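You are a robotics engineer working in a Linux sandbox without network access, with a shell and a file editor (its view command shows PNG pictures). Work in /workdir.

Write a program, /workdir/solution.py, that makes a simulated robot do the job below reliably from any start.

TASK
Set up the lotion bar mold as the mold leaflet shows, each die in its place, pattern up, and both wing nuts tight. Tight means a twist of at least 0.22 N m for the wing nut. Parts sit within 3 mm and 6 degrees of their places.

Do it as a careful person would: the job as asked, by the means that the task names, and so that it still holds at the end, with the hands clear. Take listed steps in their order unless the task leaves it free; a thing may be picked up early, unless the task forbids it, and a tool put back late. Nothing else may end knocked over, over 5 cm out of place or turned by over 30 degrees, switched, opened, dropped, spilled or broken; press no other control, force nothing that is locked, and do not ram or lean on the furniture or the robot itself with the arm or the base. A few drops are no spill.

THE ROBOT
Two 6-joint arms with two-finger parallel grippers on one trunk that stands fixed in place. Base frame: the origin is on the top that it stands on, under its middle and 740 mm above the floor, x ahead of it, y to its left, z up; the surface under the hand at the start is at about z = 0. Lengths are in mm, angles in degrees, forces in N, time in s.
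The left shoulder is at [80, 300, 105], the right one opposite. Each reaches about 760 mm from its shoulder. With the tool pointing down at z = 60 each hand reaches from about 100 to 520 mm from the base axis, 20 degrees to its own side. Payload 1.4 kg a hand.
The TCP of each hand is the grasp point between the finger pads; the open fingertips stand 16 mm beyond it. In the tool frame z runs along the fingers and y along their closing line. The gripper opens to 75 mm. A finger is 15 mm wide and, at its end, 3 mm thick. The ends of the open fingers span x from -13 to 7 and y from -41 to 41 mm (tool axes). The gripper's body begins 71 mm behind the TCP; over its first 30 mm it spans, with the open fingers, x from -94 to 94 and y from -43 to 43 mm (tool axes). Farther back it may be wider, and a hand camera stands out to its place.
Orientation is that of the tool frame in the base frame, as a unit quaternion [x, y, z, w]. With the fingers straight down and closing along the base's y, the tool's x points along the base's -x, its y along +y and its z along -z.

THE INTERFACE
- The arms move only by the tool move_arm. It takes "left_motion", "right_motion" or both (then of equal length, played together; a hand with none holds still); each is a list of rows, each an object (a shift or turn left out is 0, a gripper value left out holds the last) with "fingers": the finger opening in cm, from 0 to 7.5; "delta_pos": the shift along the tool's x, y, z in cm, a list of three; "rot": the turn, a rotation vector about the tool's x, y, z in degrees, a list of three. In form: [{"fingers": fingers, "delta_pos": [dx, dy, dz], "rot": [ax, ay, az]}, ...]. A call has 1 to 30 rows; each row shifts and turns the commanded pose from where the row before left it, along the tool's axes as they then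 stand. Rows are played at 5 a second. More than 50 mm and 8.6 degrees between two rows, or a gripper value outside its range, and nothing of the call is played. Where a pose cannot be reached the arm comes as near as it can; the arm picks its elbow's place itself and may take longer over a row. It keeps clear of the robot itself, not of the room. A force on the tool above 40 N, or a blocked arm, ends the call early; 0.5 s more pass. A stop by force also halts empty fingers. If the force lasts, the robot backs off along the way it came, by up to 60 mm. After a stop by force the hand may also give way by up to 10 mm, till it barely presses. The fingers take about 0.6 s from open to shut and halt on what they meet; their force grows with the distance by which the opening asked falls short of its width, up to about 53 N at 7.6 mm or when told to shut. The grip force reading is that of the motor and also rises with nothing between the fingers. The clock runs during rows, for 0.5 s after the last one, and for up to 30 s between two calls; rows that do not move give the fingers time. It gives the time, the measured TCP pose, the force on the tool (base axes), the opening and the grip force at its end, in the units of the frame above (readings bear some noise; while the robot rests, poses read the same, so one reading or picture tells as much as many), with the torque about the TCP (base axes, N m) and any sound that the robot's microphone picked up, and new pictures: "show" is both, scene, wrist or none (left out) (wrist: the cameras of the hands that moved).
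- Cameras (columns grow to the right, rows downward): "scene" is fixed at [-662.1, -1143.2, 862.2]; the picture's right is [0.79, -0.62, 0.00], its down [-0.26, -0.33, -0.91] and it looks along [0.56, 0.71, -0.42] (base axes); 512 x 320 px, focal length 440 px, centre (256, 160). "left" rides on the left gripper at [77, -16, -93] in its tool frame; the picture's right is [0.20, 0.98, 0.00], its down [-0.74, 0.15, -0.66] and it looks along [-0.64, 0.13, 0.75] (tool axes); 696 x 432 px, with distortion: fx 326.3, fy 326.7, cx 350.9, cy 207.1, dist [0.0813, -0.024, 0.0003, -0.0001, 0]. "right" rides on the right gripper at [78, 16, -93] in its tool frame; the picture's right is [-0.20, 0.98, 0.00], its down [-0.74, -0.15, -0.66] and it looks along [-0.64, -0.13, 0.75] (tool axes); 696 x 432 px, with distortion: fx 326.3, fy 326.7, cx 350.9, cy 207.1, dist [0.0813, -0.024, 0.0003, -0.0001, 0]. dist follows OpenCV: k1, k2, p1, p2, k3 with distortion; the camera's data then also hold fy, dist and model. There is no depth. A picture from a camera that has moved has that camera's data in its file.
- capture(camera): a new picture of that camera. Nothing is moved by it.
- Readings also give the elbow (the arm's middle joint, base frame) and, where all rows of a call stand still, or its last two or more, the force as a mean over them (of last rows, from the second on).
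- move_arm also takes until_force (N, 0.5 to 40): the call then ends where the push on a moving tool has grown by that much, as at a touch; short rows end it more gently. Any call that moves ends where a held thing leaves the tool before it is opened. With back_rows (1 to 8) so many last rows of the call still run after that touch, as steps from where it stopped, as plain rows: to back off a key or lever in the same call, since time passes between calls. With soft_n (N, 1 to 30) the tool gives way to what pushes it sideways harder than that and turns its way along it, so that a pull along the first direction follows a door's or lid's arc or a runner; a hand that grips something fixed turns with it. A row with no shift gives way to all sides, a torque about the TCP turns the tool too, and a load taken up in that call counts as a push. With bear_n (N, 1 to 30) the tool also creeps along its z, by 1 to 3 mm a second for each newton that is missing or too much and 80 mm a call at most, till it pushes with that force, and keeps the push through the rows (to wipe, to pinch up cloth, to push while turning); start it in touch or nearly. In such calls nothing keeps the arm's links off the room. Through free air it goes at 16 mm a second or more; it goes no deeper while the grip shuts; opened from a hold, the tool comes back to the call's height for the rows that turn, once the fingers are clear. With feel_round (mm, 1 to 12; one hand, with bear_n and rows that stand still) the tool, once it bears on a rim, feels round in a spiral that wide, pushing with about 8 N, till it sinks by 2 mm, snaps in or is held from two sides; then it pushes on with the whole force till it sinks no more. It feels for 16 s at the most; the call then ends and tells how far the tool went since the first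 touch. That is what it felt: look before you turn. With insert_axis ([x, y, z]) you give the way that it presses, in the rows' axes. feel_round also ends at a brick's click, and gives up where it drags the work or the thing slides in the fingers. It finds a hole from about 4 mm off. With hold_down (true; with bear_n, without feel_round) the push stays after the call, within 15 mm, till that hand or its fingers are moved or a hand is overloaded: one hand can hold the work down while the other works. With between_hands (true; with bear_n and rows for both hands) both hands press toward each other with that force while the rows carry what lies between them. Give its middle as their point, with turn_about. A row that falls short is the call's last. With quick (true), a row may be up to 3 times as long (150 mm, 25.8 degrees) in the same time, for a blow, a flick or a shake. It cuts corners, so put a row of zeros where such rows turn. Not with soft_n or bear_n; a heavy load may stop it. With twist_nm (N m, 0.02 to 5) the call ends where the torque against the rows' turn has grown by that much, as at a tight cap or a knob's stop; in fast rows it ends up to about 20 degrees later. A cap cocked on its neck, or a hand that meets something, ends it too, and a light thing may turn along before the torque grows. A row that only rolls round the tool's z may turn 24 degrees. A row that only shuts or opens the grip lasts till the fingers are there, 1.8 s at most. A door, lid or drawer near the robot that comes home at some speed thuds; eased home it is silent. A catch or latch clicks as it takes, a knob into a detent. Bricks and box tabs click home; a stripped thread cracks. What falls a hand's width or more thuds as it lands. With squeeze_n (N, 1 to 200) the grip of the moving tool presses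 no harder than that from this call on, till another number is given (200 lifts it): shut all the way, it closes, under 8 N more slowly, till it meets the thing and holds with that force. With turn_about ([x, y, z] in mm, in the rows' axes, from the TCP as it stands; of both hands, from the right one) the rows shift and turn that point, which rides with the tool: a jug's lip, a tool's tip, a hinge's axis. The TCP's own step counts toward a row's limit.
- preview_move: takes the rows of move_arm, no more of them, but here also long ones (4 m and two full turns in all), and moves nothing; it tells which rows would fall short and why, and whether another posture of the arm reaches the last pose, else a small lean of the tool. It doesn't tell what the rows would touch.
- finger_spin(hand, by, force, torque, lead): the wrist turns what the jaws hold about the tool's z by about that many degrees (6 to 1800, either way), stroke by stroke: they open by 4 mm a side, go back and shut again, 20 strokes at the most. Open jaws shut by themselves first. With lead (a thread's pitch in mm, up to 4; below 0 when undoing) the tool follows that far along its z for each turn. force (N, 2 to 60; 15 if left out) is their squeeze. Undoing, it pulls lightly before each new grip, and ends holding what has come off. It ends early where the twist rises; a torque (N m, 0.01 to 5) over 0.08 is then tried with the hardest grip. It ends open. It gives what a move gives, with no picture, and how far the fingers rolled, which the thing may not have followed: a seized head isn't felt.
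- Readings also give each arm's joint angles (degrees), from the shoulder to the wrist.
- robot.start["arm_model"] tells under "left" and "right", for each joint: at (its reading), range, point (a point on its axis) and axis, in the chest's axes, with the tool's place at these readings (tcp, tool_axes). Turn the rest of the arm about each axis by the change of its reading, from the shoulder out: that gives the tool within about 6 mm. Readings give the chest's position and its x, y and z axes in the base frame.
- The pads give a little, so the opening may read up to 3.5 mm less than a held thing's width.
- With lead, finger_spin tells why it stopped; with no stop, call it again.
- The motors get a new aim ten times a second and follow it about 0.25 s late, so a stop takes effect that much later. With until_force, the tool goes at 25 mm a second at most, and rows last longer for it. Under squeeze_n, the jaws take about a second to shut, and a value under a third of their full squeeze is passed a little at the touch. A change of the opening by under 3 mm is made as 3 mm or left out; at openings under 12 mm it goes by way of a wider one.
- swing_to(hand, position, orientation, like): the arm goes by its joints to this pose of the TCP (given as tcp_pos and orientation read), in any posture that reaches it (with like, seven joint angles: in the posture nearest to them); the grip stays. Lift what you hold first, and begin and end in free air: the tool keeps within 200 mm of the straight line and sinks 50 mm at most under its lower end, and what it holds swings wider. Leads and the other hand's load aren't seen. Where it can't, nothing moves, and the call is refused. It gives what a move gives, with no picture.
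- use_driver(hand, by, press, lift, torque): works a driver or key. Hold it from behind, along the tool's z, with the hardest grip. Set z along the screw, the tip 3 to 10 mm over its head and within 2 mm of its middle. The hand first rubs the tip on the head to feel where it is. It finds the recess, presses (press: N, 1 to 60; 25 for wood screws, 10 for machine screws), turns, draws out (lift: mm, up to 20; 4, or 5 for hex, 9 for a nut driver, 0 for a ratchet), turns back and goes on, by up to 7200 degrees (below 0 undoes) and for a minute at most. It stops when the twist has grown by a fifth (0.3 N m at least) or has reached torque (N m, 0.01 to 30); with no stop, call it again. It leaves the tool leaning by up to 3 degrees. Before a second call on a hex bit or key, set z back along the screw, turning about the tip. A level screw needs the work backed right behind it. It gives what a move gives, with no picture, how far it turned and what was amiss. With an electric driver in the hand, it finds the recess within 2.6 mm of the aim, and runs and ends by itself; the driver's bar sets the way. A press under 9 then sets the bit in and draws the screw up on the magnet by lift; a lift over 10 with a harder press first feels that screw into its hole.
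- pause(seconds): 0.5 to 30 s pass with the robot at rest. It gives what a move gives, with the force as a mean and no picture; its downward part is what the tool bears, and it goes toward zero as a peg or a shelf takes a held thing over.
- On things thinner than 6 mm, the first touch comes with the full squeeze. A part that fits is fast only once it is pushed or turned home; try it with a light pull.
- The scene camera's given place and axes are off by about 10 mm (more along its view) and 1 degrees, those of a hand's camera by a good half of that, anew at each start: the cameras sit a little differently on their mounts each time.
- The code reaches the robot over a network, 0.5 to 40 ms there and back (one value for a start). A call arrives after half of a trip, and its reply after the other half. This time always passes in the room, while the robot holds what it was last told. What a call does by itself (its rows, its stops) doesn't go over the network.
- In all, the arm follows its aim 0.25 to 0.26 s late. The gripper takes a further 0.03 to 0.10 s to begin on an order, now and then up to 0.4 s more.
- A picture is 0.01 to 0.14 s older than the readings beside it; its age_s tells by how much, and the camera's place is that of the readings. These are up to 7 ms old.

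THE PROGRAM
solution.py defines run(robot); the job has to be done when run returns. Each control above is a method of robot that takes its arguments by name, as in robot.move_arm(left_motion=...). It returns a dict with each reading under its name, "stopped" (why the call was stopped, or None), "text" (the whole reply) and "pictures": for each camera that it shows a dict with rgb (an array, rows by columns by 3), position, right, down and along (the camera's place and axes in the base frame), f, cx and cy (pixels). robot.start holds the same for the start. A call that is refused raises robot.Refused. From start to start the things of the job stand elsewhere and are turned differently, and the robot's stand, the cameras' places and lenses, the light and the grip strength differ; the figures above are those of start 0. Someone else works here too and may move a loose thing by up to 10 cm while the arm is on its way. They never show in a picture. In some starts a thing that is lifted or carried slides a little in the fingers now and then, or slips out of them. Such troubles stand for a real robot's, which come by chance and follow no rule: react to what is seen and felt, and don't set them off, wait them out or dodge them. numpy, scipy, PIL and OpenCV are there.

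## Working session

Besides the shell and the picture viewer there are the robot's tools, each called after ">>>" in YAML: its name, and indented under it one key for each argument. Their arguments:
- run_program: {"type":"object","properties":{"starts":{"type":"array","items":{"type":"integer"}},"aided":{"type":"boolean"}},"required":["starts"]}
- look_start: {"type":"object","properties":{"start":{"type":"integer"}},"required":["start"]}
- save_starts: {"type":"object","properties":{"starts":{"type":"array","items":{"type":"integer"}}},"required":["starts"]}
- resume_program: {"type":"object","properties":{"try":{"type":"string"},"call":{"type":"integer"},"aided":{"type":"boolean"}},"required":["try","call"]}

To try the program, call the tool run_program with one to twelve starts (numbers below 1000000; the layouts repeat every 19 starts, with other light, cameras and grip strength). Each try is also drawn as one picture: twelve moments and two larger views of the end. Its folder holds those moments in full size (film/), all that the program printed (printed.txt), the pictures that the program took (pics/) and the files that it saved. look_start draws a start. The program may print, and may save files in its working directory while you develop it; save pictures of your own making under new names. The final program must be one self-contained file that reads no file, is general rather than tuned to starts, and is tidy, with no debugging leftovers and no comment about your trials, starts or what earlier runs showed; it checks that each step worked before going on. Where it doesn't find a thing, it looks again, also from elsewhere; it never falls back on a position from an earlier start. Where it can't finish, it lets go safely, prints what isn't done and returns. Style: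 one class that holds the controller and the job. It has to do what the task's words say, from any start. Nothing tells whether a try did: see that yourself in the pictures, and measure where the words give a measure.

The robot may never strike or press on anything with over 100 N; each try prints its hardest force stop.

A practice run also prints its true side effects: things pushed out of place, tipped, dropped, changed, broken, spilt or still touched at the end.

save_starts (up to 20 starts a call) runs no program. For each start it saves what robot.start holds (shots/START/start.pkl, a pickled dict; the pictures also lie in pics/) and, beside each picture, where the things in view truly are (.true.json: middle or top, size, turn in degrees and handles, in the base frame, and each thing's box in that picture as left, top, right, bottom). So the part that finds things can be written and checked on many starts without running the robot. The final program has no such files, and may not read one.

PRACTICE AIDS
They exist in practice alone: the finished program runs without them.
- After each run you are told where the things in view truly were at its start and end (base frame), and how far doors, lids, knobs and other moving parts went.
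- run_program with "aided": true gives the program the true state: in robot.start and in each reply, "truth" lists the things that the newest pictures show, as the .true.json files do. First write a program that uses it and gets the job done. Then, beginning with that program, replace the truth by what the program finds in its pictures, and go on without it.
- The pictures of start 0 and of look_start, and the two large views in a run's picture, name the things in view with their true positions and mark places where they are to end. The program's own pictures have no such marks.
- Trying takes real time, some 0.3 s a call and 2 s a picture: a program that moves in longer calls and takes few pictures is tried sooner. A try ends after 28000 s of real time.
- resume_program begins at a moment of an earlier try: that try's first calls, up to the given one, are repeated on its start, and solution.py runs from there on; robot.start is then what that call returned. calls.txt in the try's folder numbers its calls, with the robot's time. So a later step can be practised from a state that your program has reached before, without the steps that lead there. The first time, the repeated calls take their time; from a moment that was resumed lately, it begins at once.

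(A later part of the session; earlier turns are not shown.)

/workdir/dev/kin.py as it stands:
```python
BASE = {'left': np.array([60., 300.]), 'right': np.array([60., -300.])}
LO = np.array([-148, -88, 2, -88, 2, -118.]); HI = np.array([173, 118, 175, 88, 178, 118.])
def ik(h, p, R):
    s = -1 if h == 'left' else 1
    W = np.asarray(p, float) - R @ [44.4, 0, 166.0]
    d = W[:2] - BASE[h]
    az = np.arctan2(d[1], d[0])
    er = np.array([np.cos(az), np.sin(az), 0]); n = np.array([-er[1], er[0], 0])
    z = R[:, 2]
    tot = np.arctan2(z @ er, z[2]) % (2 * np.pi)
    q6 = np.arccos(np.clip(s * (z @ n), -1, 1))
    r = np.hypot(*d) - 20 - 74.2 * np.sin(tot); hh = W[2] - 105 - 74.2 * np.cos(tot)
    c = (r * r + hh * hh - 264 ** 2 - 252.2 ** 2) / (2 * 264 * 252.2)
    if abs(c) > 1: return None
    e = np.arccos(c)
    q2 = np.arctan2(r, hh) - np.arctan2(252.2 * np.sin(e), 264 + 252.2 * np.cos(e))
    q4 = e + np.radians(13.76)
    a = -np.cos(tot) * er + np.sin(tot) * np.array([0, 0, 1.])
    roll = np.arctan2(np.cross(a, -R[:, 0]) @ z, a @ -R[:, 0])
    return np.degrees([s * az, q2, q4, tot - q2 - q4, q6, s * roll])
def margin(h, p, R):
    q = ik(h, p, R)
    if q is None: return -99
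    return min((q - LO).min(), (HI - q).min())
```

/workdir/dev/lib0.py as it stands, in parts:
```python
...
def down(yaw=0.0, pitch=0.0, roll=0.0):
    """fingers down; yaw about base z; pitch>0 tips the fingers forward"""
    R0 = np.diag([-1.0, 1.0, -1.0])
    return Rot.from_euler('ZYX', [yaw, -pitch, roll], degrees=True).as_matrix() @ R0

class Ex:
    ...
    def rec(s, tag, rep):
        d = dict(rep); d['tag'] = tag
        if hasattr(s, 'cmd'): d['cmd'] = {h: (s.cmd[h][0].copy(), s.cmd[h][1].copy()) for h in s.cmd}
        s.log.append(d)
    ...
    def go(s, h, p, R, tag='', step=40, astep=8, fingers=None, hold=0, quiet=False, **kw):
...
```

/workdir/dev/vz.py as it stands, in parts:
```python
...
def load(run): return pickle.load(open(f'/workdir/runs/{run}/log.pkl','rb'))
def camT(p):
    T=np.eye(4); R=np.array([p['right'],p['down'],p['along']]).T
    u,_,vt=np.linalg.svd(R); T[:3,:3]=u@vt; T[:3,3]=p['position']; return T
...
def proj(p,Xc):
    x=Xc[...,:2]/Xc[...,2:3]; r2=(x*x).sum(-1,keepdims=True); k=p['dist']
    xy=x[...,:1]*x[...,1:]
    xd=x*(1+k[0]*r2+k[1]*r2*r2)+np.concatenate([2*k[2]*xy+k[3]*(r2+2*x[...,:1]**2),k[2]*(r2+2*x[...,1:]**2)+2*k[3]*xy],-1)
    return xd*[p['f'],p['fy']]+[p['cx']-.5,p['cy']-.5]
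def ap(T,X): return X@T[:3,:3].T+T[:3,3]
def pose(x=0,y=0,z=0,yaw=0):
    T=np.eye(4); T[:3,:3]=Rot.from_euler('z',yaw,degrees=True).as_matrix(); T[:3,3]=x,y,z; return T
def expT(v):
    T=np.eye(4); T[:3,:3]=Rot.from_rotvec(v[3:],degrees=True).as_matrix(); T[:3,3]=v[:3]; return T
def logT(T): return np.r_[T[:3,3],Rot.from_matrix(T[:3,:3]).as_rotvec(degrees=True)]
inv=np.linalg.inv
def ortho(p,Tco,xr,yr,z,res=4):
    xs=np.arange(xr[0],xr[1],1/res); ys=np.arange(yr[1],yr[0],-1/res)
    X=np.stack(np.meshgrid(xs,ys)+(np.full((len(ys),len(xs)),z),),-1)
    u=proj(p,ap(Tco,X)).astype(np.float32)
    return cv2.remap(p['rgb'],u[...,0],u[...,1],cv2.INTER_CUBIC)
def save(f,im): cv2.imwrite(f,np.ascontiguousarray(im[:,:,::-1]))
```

View /workdir/g.png

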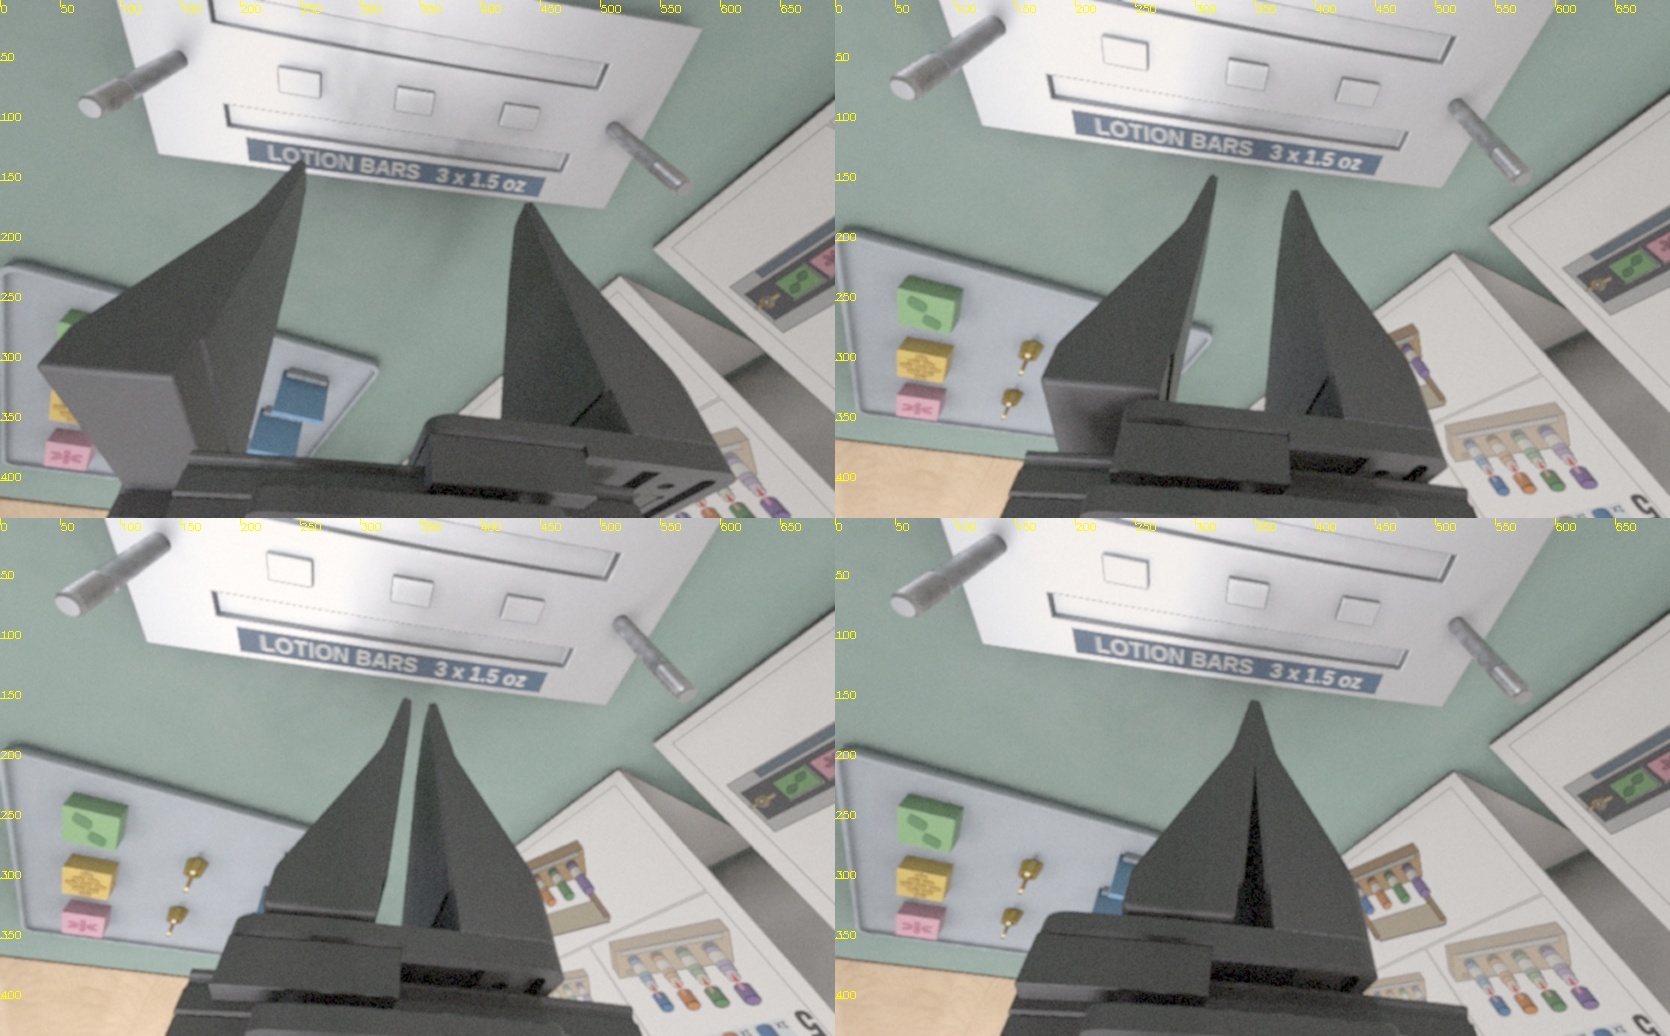

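```bash
cd /workdir/dev; cat > ba.py <<'EOF'
from vz import *
from scipy.optimize import least_squares
def samp(img,u):
    sh=u.shape[:-1]
    u=u.reshape(sh[0],-1,2).astype(np.float32)
    return cv2.remap(img,u[...,0],u[...,1],cv2.INTER_CUBIC,borderMode=cv2.BORDER_REPLICATE).reshape(*sh,-1)
def prep(p):
    if 'im' not in p:
        p['im']=cv2.GaussianBlur(p['rgb'].astype(np.float32),(0,0),0.7)
    return p
def segs2pts(S,counts=None,step=2.0):
    P=[];D=[];I=[];cs=[]
    for k,s in enumerate(S):
        a,b=np.array(s[0],float),np.array(s[1],float); l=np.linalg.norm(b-a)
        n=counts[k] if counts else max(2,int(l/step)); cs.append(n)
        m=min(0.25,1.0/l)
        t=m+(1-2*m)*(np.arange(n)+.5)/n
        P.append(a+t[:,None]*(b-a)); D.append(np.tile((b-a)/l,(n,1))); I+= [k]*n
    return np.vstack(P),np.vstack(D),np.array(I),cs
def search(p,u,n,r,thr=2.5,chan=None,pol=None):
    s=np.arange(-r-1,r+1.01,.5); t=n@[[0,1],[-1,0]]
    pr=sum(samp(p['im'],u[:,None]+s[None,:,None]*n[:,None]+k*t[:,None]) for k in(-1.2,0,1.2))/3
    g3=(pr[:,2:]-pr[:,:-2]); s=s[1:-1]
    g=np.linalg.norm(g3,axis=2)/1.73 if chan is None else np.abs(g3@chan)
    pk=(g[:,1:-1]>=g[:,:-2])&(g[:,1:-1]>g[:,2:])
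    sc=np.where(pk,g[:,1:-1]**.7*np.exp(-.5*(s[1:-1]/(r*.7))**2),0)
    if pol is not None: sc=sc*((g3.sum(2)[:,1:-1]*pol[:,None])>=0)
    j=sc.argmax(1)+1; i=np.arange(len(u))
    a,b,c=g[i,j-1],g[i,j],g[i,j+1]
    off=s[j]+.5*.5*(a-c)/np.minimum(a-2*b+c,-1e-6)
    return off,(sc.max(1)>0)&(b>thr),b,np.sign(g3[i,j].sum(1))
def geom(p,T,P,D):
    X=ap(T,P); u=proj(p,X); t=proj(p,ap(T,P+D*.1))-u
    t/=np.linalg.norm(t,axis=1,keepdims=True)+1e-12
    ok=(X[:,2]>20)&((X[:,:2]**2).sum(1)<1.9*X[:,2]**2)&(u[:,0]>4)&(u[:,0]<691)&(u[:,1]>4)&(u[:,1]<427)
    return u,t@[[0,1],[-1,0]],ok
def hit(c,P,boxes):
    d=c-P; out=np.zeros(len(P),bool)
    for lo,hi in boxes:
        with np.errstate(all='ignore'):
            a=(np.array(lo)-P)/d; b=(np.array(hi)-P)/d
        t0=np.minimum(a,b).max(1); t1=np.maximum(a,b).min(1)
        out|=(t1>np.maximum(t0,0))&(t0<1)
    return out
def assoc(v,model,par,counts,r):
    S,boxes=model(par,inv(v['T'])[:3,3])
    P,D,I,_=segs2pts(S,counts)
    p=prep(v['p']); u,n,ok=geom(p,v['T'],P,D)
    c=inv(v['T'])[:3,3]
    ok&=~hit(c,P,boxes)
    ok&=np.array([s[2] if len(s)>2 else True for s in S])[I]
    ui=np.clip(np.round(u).astype(int),0,[695,431]); ok&=~v['mask'][ui[:,1],ui[:,0]]
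    idx=np.where(ok)[0]
    if len(idx)==0: v['a']=(idx,u[idx],n[idx],np.zeros(0),np.zeros(0)); return
    off,good,g,sg=search(p,u[idx],n[idx],r,v.get('thr',2.5))
    idx=idx[good]
    v['a']=(idx,u[idx]+off[good,None]*n[idx],n[idx],np.minimum(g[good]/8,1)**.5,sg[good]); v['I']=I
def resid(v,T,model,par,counts):
    S,_=model(par,inv(T)[:3,3]); P=segs2pts(S,counts)[0]
    idx,m,n,w,sg=v['a']
    return (((proj(v['p'],ap(T,P[idx]))-m)*n).sum(1)+par.get('bias',0)*sg)*w
def bundle(views,model,par,free,radii,step=2.0,posefree=True,prior=None):
    counts=segs2pts(model(par,np.array([0,0,200.]))[0],None,step)[3]
    par0=dict(par)
    for r in radii:
        for v in views: assoc(v,model,par,counts,r)
        for it in range(3):
            nf=len(free); N=nf+6*len(views); H=np.zeros((N,N)); b=np.zeros(N); al=[]
            for k,v in enumerate(views):
                r0=resid(v,v['T'],model,par,counts)
                J=[(resid(v,v['T'],model,{**par,f:par[f]+1e-3},counts)-r0)/1e-3 for f in free]
                J+=[(resid(v,v['T']@expT(np.eye(6)[j]*1e-3),model,par,counts)-r0)/1e-3 for j in range(6)]
                J=np.array(J).T; w=1/(1+(r0/(r*.15))**2)
                ii=list(range(nf))+list(range(nf+6*k,nf+6*k+6))
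                H[np.ix_(ii,ii)]+=J.T@(J*w[:,None]); b[ii]+=J.T@(w*r0); al.append(r0); v['rms']=np.median(abs(r0)) if len(r0) else 0
                sg=np.array(v.get('sig',[30,30,30,8,8,8.])); e=logT(inv(v.setdefault('T0',v['T']))@v['T'])
                H[ii[nf:],ii[nf:]]+=1/sg**2; b[ii[nf:]]+=e/sg**2
            for j,f in enumerate(free): H[j,j]+=.1; b[j]+=.1*(par[f]-par0[f])
            dx=-np.linalg.solve(H,b)
            for j,f in enumerate(free): par[f]+=dx[j]
            for k,v in enumerate(views): v['T']=v['T']@expT(dx[nf+6*k:nf+6*k+6])
    if free:
        sd=np.sqrt(np.diag(inv(H)))*.3
        print({f:(round(float(par[f]),2),round(float(sd[j]),2)) for j,f in enumerate(free)},'med',np.median(abs(np.concatenate(al))))
    return counts
def draw(v,model,par,counts,sc=2,crop=None):
    im=cv2.resize(v['p']['rgb'],None,fx=sc,fy=sc,interpolation=cv2.INTER_CUBIC)
    idx,m,n,w,sg=v['a']; r=resid(v,v['T'],model,par,counts)/np.maximum(w,1e-6)
    P=segs2pts(model(par,inv(v['T'])[:3,3])[0],counts)[0]
    for a,e in zip(proj(v['p'],ap(v['T'],P[idx])),r):
        x,y=np.round((a+.5)*sc-.5).astype(int); im[y:y+2,x:x+2]=(0,255,0) if abs(e)<.5 else (255,255,0) if abs(e)<1 else (255,0,0)
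    return im
def rect(x0,x1,y0,y1,z): return [((x0,y0,z),(x1,y0,z)),((x1,y0,z),(x1,y1,z)),((x1,y1,z),(x0,y1,z)),((x0,y1,z),(x0,y0,z))]
def fmask(L,h,gap=75):
    ims=[d['pictures'][h]['rgb'].max(2) for d in L if h in d.get('pictures',{}) and abs(d[h+'_finger_gap']-gap)<1]
    m=(np.percentile(ims,85,axis=0)<85).astype(np.uint8)
    m=cv2.morphologyEx(m,cv2.MORPH_CLOSE,np.ones((25,25)))
    m[300:,20:200]=1; m[340:]=1
    return cv2.dilate(m,np.ones((9,9)))>0
EOF
cat > t4.py <<'EOF'
from ba import *
L=load('004_start3')
M=fmask(L,'left')
def outline(q,c): return rect(-130,130,-50,50,0),[]
def plate(q,c):
    S=rect(-130,130,-50,50,0)+rect(q['lx0'],q['lx1'],q['ly0'],q['ly1'],q['lz'])
    for s in(-1,1):
        a,b=sorted([s*q['g0'],s*q['g1']]); S+=rect(-q['gl'],q['gl'],a,b,0)
    for k in(-1,0,1): S+=rect(k*q['bp']-q['bx'],k*q['bp']+q['bx'],-q['by'],q['by'],q['bz'])
    for s in(-1,1):
        o=np.array([s*q['sp'],0,0]); d=(c-o)*[1,1,0]; l=np.linalg.norm(d); d/=l; t=np.array([-d[1],d[0],0])
        for k in(-1,1):
            for r,z0,z1 in((q['sr'],3,38),(q['sr2'],46,70)):
                e=o+r*(k*t*np.sqrt(1-(r/l)**2)+d*r/l); S.append((e+[0,0,z0],e+[0,0,z1]))
    return S,[]
par=dict(lx0=-84,lx1=84,ly0=-46,ly1=-33,lz=0,g0=17,g1=29.5,gl=94,bp=57,bx=10,by=6,bz=3,sp=110,sr=4,sr2=4,bias=0)
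V=[]
for i,d in enumerate(L):
    if d['tag'] in('plate','platelow'):
        p=d['pictures']['left']; T=inv(camT(p))@pose(334,129,12,22)
        # coarse init from the not-green mask
        im=cv2.GaussianBlur(p['rgb'].astype(np.float32),(0,0),1); ng=np.clip((im[...,0]/im[...,1]-.78)/.2,0,1)[...,None].copy()
        P,D,I,_=segs2pts(rect(-130,130,-50,50,0),None,4); O=np.cross(D,[0,0,1]); best=(-1e9,)
        for yaw in(0,1,2,3,4):
          for x in range(-20,21,2):
            for y in range(-10,31,2):
                T2=T@pose(x,y,0,yaw); u,n,ok=geom(p,T2,P-3*O,D); u2,n,ok2=geom(p,T2,P+3*O,D); ok&=ok2
                ok[ok]&=~M[u[ok,1].astype(int),u[ok,0].astype(int)]
                s=(ng[u[ok,1].astype(int),u[ok,0].astype(int)]-ng[u2[ok,1].astype(int),u2[ok,0].astype(int)]-.3).sum()
                if s>best[0]: best=(s,T2)
        V.append(dict(p=p,T=best[1],mask=M,d=d,i=i))
bundle(V,outline,par,[],[10,6,4,3])
bundle(V,plate,par,[],[4,3])
free=list(par)
c=bundle(V,plate,par,free,[4,3,3,2,2])
for v in V:
    Tw=camT(v['p'])@v['T']; print(v['i'],np.round(logT(inv(pose(334,129,12,22))@Tw),2),round(v['rms'],2))
pickle.dump((V,par),open('plate1.pkl','wb'))
save('/workdir/g.png',np.vstack([draw(V[i],plate,par,c)[:400] for i in(1,7,9,10)]))
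EOF
time python3 t4.py
```

```text
{'lx0': (-84.04, 0.04), 'lx1': (84.13, 0.04), 'ly0': (-46.2, 0.02), 'ly1': (-33.4, 0.01), 'lz': (0.68, 0.03), 'g0': (17.15, 0.01), 'g1': (29.36, 0.01), 'gl': (93.0, 0.03), 'bp': (56.37, 0.03), 'bx': (9.72, 0.01), 'by': (6.04, 0.01), 'bz': (3.19, 0.05), 'sp': (109.3, 0.03), 'sr': (3.61, 0.01), 'sr2': (3.56, 0.01), 'bias': (0.54, 0.01)} med 0.18686244491311005
5 [-5.45 -3.64  5.05  1.24  3.87  1.91] 0.15
6 [-7.31 -0.14  3.53  2.42  3.05  1.64] 0.18
7 [-7.4   3.81  3.07  1.67  2.67  1.65] 0.13
8 [-7.2   9.51  4.1   1.91  2.83  1.56] 0.17
9 [-4.3  14.08  3.6   2.27  2.13  1.58] 0.12
10 [ 1.9  18.98  4.3   2.41  0.66  1.81] 0.12
11 [ 9.57 18.7   2.15  1.72  0.88  1.57] 0.16
12 [-2.79 15.01  1.52  1.98  1.84  1.74] 0.28
13 [-2.21 13.2   4.05  2.47  1.72  1.79] 0.18
14 [ 0.64 12.6   3.1   2.11  1.83  1.83] 0.22
15 [ 0.59 12.32  0.58  2.45  1.81  1.95] 0.44
16 [ 2.91 11.95 -0.96  2.61  2.66  1.53] 0.38
real	0m13.047s
user	0m12.093s
sys	0m0.365s
```

View /workdir/g.png

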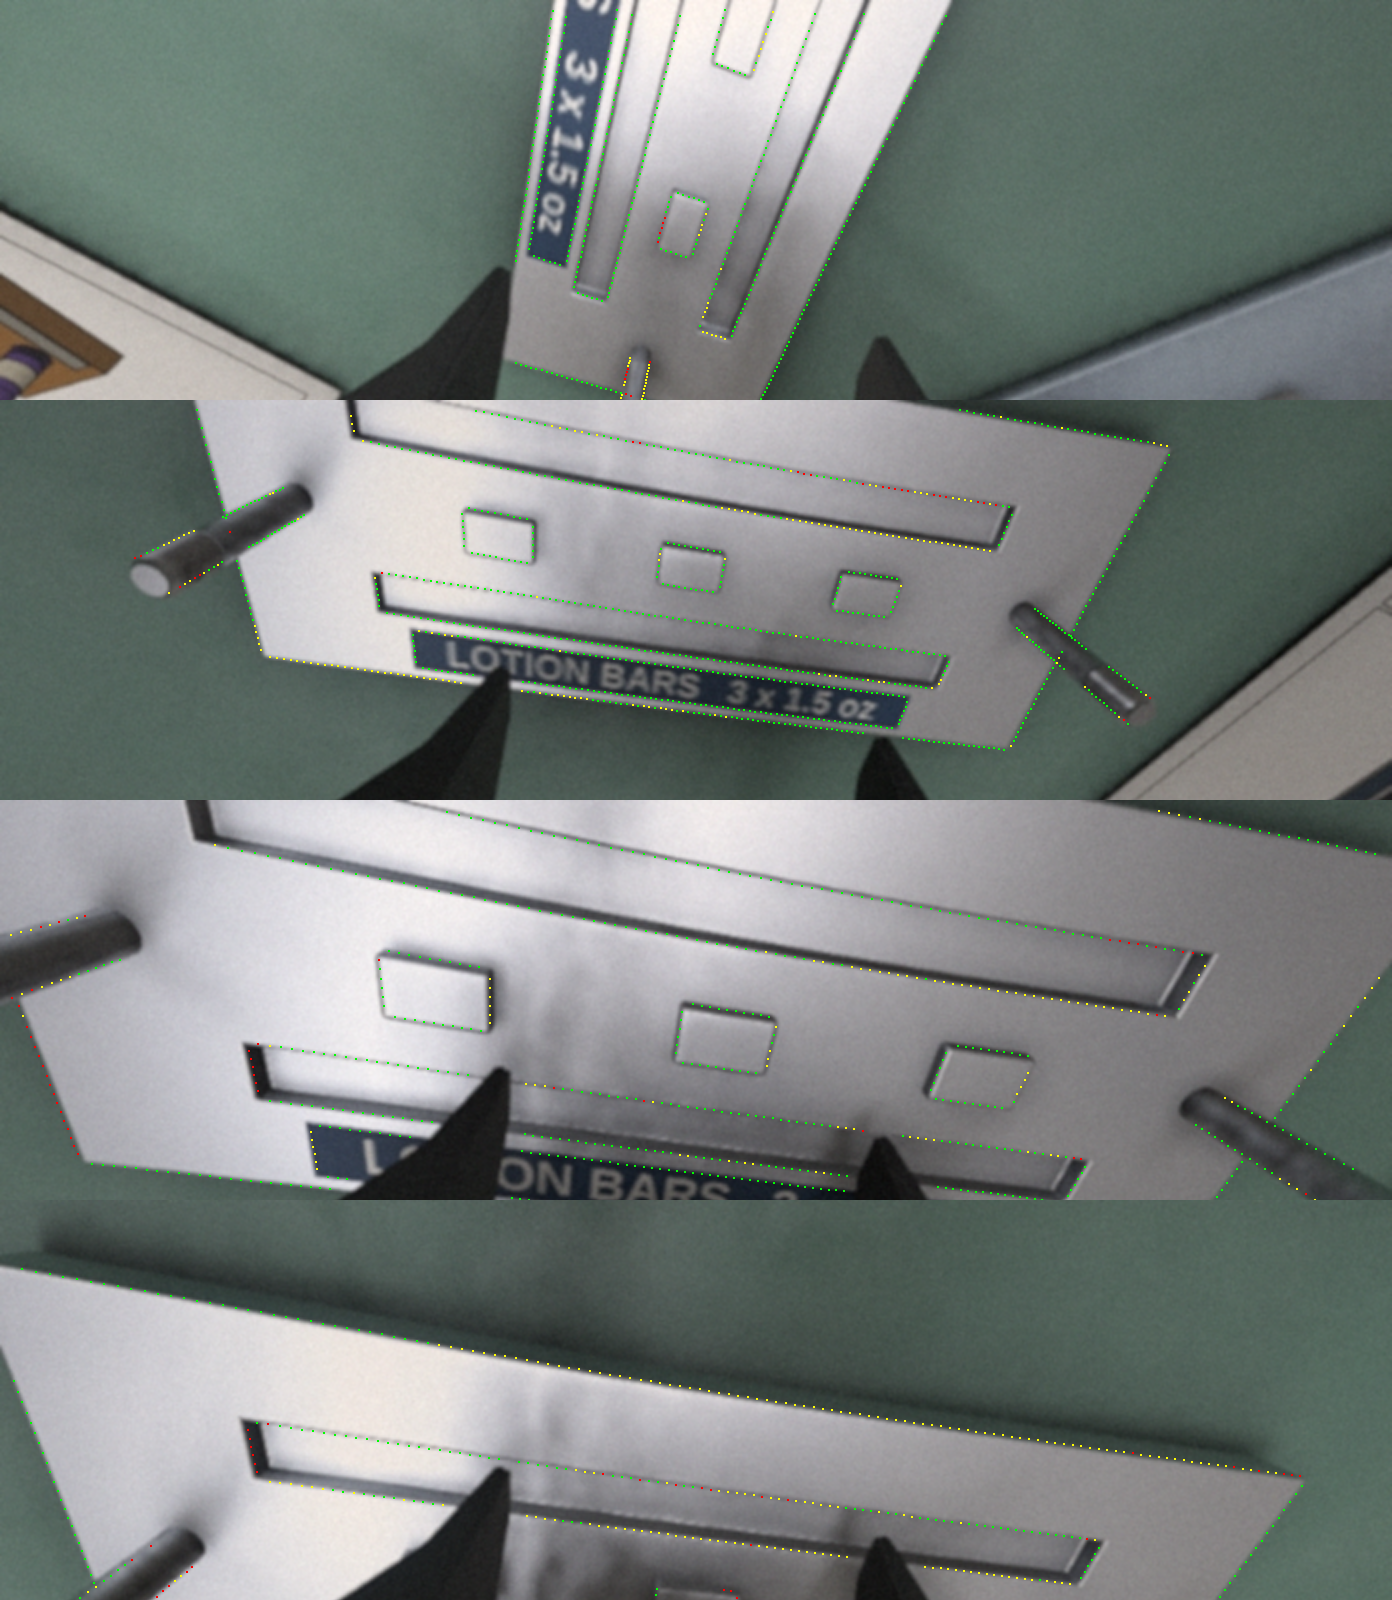

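```bash
cd /workdir/dev; python3 - <<'EOF'
s=open('ba.py').read()
s=s.replace("""        p['im']=cv2.GaussianBlur(p['rgb'].astype(np.float32),(0,0),0.7)""","""        p['im']=cv2.GaussianBlur((255*(p['rgb']/255.)**GAMMA[0]).astype(np.float32),(0,0),0.7)""")
s=s.replace("def samp(","GAMMA=[2.2]\ndef samp(")
s=s.replace("""    a,b,c=g[i,j-1],g[i,j],g[i,j+1]""","""    a,b,c=g[i,j-1],g[i,j],g[i,j+1]""")
s=s.replace("""    pk=(g[:,1:-1]""","""    gn=g/(GAMMA[0]*(np.maximum(pr[:,1:-1].mean(2),3)/255)**(1-1/GAMMA[0]))
    pk=(g[:,1:-1]""").replace("g[:,1:-1]**.7","gn[:,1:-1]**.7").replace("return off,(sc.max(1)>0)&(b>thr),b,","b=gn[i,j]\n    return off,(sc.max(1)>0)&(b>thr),b,")
s=s.replace("""    return (((proj(v['p'],ap""","""    return (((proj(lens(v['p'],par),ap""")
s=s.replace("p=prep(v['p']); u,n,ok=geom(p,","p=prep(v['p']); u,n,ok=geom(lens(p,par),").replace("zip(proj(v['p'],","zip(proj(lens(v['p'],par),")
s+='''
def lens(p,q):
    g=lambda k:q.get(k,0)
    return dict(f=p['f']+g('df')+g('da'),fy=p['fy']+g('df'),cx=p['cx']+g('dcx'),cy=p['cy']+g('dcy'),dist=np.array(p['dist'])+[g('k1')/100,g('k2')/100,g('p1')/1000,g('p2')/1000,0])
'''
s=s.replace("H[j,j]+=.1; b[j]+=.1*","H[j,j]+=.01; b[j]+=.01*")
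open('ba.py','w').write(s)
EOF
cat > t5.py <<'EOF'
exec(open('t4.py').read().split("par=dict")[0])
import ba
for gam in(1.0,2.2):
  for extra in([],['df','da','dcx','dcy','k1','k2','p1','p2']):
    V,par=pickle.load(open('plate1.pkl','rb')); ba.GAMMA[0]=gam
    for v in V: v['p'].pop('im')
    for k in extra: par[k]=0
    c=bundle(V,plate,par,list(par),[3,2,2])
    print([round(float(v['rms']),2) for v in V])
EOF
time python3 t5.py
```

```text
{'lx0': (-84.1, 0.05), 'lx1': (84.15, 0.05), 'ly0': (-46.21, 0.02), 'ly1': (-33.4, 0.01), 'lz': (0.71, 0.03), 'g0': (17.16, 0.01), 'g1': (29.38, 0.01), 'gl': (93.04, 0.03), 'bp': (56.43, 0.03), 'bx': (9.74, 0.01), 'by': (6.05, 0.01), 'bz': (3.1, 0.05), 'sp': (109.46, 0.03), 'sr': (3.61, 0.01), 'sr2': (3.58, 0.01), 'bias': (0.52, 0.01)} med 0.17894436109246292
[0.16, 0.17, 0.13, 0.17, 0.09, 0.11, 0.17, 0.26, 0.17, 0.21, 0.43, 0.28]
{'lx0': (-84.14, 0.04), 'lx1': (84.17, 0.05), 'ly0': (-46.23, 0.02), 'ly1': (-33.5, 0.01), 'lz': (0.35, 0.03), 'g0': (17.15, 0.01), 'g1': (29.31, 0.01), 'gl': (92.98, 0.03), 'bp': (56.24, 0.03), 'bx': (9.72, 0.01), 'by': (5.99, 0.01), 'bz': (3.42, 0.06), 'sp': (109.77, 0.04), 'sr': (3.62, 0.01), 'sr2': (3.6, 0.01), 'bias': (0.59, 0.01), 'df': (4.16, 0.51), 'da': (0.66, 0.35), 'dcx': (1.51, 0.42), 'dcy': (6.0, 1.01), 'k1': (-0.41, 0.09), 'k2': (-0.04, 0.07), 'p1': (0.56, 0.31), 'p2': (1.45, 0.41)} med 0.17567353137138864
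[0.16, 0.18, 0.13, 0.14, 0.11, 0.13, 0.16, 0.26, 0.15, 0.2, 0.41, 0.28]
{'lx0': (-84.51, 0.04), 'lx1': (84.5, 0.04), 'ly0': (-46.56, 0.02), 'ly1': (-33.33, 0.01), 'lz': (0.53, 0.03), 'g0': (17.18, 0.01), 'g1': (29.51, 0.01), 'gl': (93.23, 0.03), 'bp': (56.58, 0.03), 'bx': (9.78, 0.01), 'by': (6.09, 0.01), 'bz': (2.91, 0.05), 'sp': (109.68, 0.03), 'sr': (3.69, 0.01), 'sr2': (3.64, 0.01), 'bias': (0.59, 0.01)} med 0.16827367819105987
[0.14, 0.16, 0.12, 0.16, 0.1, 0.11, 0.14, 0.24, 0.15, 0.2, 0.43, 0.27]
{'lx0': (-84.57, 0.04), 'lx1': (84.49, 0.04), 'ly0': (-46.55, 0.02), 'ly1': (-33.41, 0.01), 'lz': (0.34, 0.03), 'g0': (17.19, 0.01), 'g1': (29.46, 0.01), 'gl': (93.15, 0.03), 'bp': (56.51, 0.03), 'bx': (9.77, 0.01), 'by': (6.07, 0.01), 'bz': (3.1, 0.06), 'sp': (110.03, 0.04), 'sr': (3.69, 0.01), 'sr2': (3.64, 0.01), 'bias': (0.66, 0.01), 'df': (4.1, 0.51), 'da': (-0.04, 0.34), 'dcx': (0.95, 0.4), 'dcy': (3.84, 1.0), 'k1': (-0.42, 0.09), 'k2': (0.24, 0.07), 'p1': (1.06, 0.3), 'p2': (0.99, 0.4)} med 0.16593540783908522
[0.15, 0.18, 0.12, 0.15, 0.1, 0.12, 0.14, 0.23, 0.14, 0.19, 0.38, 0.3]
real	0m11.732s
user	0m11.122s
sys	0m0.186s
```

```bash
cd /workdir/dev; cat > t6.py <<'EOF'
exec(open('t4.py').read().split("par=dict")[0])
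import ba
def clean(q,c):
    S,b=plate(q,c); return S[:8]+S[28:],b
for gam in(1.0,1.5,2.2):
  for extra in([],['df','k1']):
    V,par=pickle.load(open('plate1.pkl','rb')); ba.GAMMA[0]=gam
    for v in V: v['p'].pop('im')
    for k in extra: par[k]=0
    par['lz']=0.2
    c=bundle(V,clean,par,['lx0','lx1','ly0','ly1','sp','sr','sr2','bias']+extra,[3,2,2])
    print([round(float(v['rms']),2) for v in V])
ims=[]
for i in (9,10,1,0):
    v=V[i]; ims.append(ortho(v['p'],v['T'],(35,135),(-52,52),0,7))
save('/workdir/g.png',np.vstack([np.hstack(ims[:2]),np.hstack(ims[2:])]))
EOF
time python3 t6.py
```

```text
{'lx0': (-85.32, 0.04), 'lx1': (85.33, 0.05), 'ly0': (-47.16, 0.03), 'ly1': (-33.31, 0.01), 'sp': (110.6, 0.03), 'sr': (3.97, 0.01), 'sr2': (3.93, 0.01), 'bias': (-0.2, 0.02)} med 0.0932317483630408
[0.11, 0.09, 0.08, 0.12, 0.07, 0.09, 0.12, 0.09, 0.09, 0.11, 0.1, 0.08]
{'lx0': (-85.31, 0.05), 'lx1': (85.33, 0.05), 'ly0': (-47.15, 0.03), 'ly1': (-33.31, 0.01), 'sp': (110.6, 0.03), 'sr': (3.97, 0.01), 'sr2': (3.93, 0.01), 'bias': (-0.2, 0.02), 'df': (0.02, 0.27), 'k1': (0.01, 0.05)} med 0.09243933926398787
[0.11, 0.08, 0.07, 0.12, 0.07, 0.09, 0.11, 0.09, 0.09, 0.11, 0.1, 0.08]
{'lx0': (-85.38, 0.04), 'lx1': (85.36, 0.05), 'ly0': (-47.22, 0.03), 'ly1': (-33.27, 0.01), 'sp': (110.61, 0.03), 'sr': (3.97, 0.01), 'sr2': (3.94, 0.01), 'bias': (-0.11, 0.02)} med 0.08417868552523888
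[0.1, 0.08, 0.07, 0.11, 0.07, 0.08, 0.09, 0.09, 0.07, 0.1, 0.09, 0.08]
{'lx0': (-85.41, 0.05), 'lx1': (85.38, 0.05), 'ly0': (-47.25, 0.03), 'ly1': (-33.27, 0.01), 'sp': (110.63, 0.03), 'sr': (3.98, 0.01), 'sr2': (3.95, 0.01), 'bias': (-0.13, 0.02), 'df': (0.62, 0.27), 'k1': (0.08, 0.05)} med 0.08370463859381316
[0.1, 0.08, 0.07, 0.11, 0.06, 0.08, 0.09, 0.08, 0.07, 0.1, 0.09, 0.08]
{'lx0': (-85.46, 0.04), 'lx1': (85.39, 0.05), 'ly0': (-47.29, 0.03), 'ly1': (-33.23, 0.01), 'sp': (110.62, 0.03), 'sr': (3.98, 0.01), 'sr2': (3.94, 0.01), 'bias': (0.02, 0.02)} med 0.09007063756189175
[0.1, 0.08, 0.07, 0.11, 0.07, 0.08, 0.09, 0.09, 0.09, 0.11, 0.1, 0.11]
{'lx0': (-85.5, 0.05), 'lx1': (85.43, 0.05), 'ly0': (-47.34, 0.03), 'ly1': (-33.23, 0.01), 'sp': (110.66, 0.03), 'sr': (3.99, 0.01), 'sr2': (3.96, 0.01), 'bias': (-0.03, 0.02), 'df': (1.22, 0.27), 'k1': (0.14, 0.05)} med 0.086576882319259
[0.09, 0.08, 0.07, 0.11, 0.07, 0.08, 0.08, 0.09, 0.08, 0.11, 0.09, 0.11]
real	0m7.418s
user	0m6.892s
sys	0m0.241s
```

View /workdir/g.png

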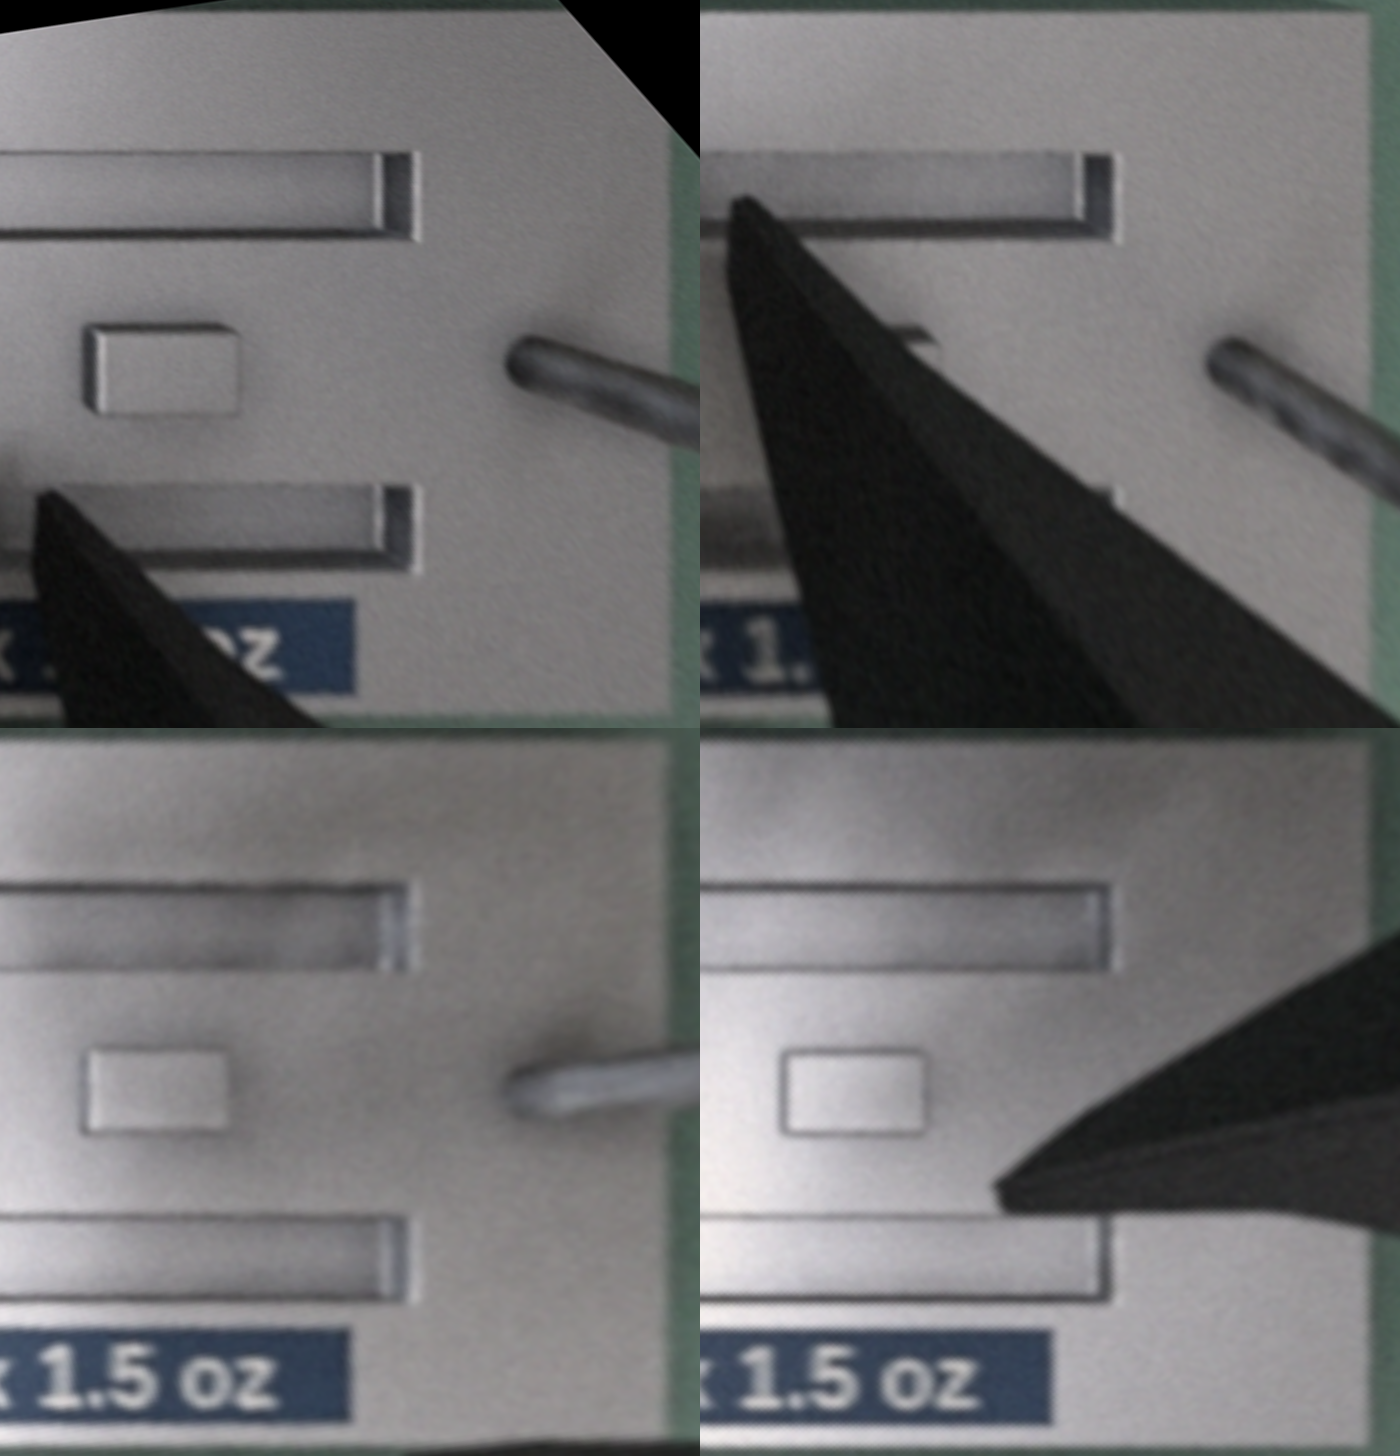

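```bash
cd /workdir/dev && cat > e3.py <<'EOF'
def run(robot):
    e = Ex(robot)
    T = {}
    for t in robot.start['truth']: T.setdefault(t['name'], []).append(t)
    def view(h, p, yaw, pitch, tag, roll=0, **k):
        p = np.array(p, float)
        while margin(h, p, down(yaw, pitch, roll)) < 4 and pitch < 40: pitch += 2
        if margin(h, p, down(yaw, pitch, roll)) < 4:
            return
        e.go(h, p, down(yaw, pitch, roll), tag, show='wrist', hold=1, quiet=True, **k)
    def fw(yaw): return np.array([np.cos(np.radians(yaw)), np.sin(np.radians(yaw)), 0])
    P = np.array(T['mold plate'][0]['centre']) * [1, 1, 0]; py = T['mold plate'][0]['yaw']
    az = np.degrees(np.arctan2(P[1] - 300, P[0] - 60))
    rng = np.random.default_rng(1)
    for g in (60, 45, 30, 12, 75):
        e.last = robot.move_arm(left_motion=[{'fingers': g / 10}] * 5, right_motion=[{'fingers': g / 10}] * 5, show='wrist'); e.rec('fingers', e.last)
    e.go('left', [340, 250, 140], down(0, 10), quiet=True)
    for yaw in (0, 40, 80, 100, 60, 20, -20, -60, -100, -80, -40, 0):
        for k in range(2):
            view('left', P + fw(az + yaw) * rng.uniform(-10, 30) + fw(py) * rng.uniform(-60, 60) + [0, 0, rng.uniform(120, 140)], az + yaw, rng.uniform(-12, 8), 'plate', rng.uniform(-8, 8))
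    # the same pose, reached from different sides
    p = P + [0, 0, 122]
    for d in ([10, 0, 0], [-10, 0, 0], [0, 10, 0], [0, -10, 0], [0, 0, 10], [0, 0, -8]):
        e.go('left', p + d, down(az, 5), quiet=True); view('left', p, az, 5, 'rep')
    for d in (6, -6):
        e.go('left', p, down(az + d, 5 + d / 2, d), quiet=True); view('left', p, az, 5, 'rep')
    s = P + fw(py) * 110 * (1 if fw(py)[0] < 0 else -1)
    yaw = (py - az + 90) % 180 - 90 + az
    e.go('left', s + [0, 0, 122], down(yaw), quiet=True)
    e.go('left', s - fw(yaw) * 8 + [0, 0, 55], down(yaw), 'stud', show='wrist')
    e.go('left', s - fw(yaw) * 8 + [0, 0, 55], down(yaw), 'shut', fingers=0, hold=4, show='wrist')
    for k in (1, 2, 3):
        e.go('left', s - fw(yaw) * 8 + [0, 0, 55] + fw(py + 90) * 40 * k * (1 if fw(py + 90)[0] < 0 else -1), down(yaw), 'drag', step=10)
    e.go('left', *e.cmd['left'], 'open', fingers=75, hold=4)
    e.go('left', e.cmd['left'][0] + [0, 0, 70], down(yaw), 'up')
    e.save()
EOF
cat lib0.py kin.py e3.py > ../solution.py
```

```text
(no output)
```

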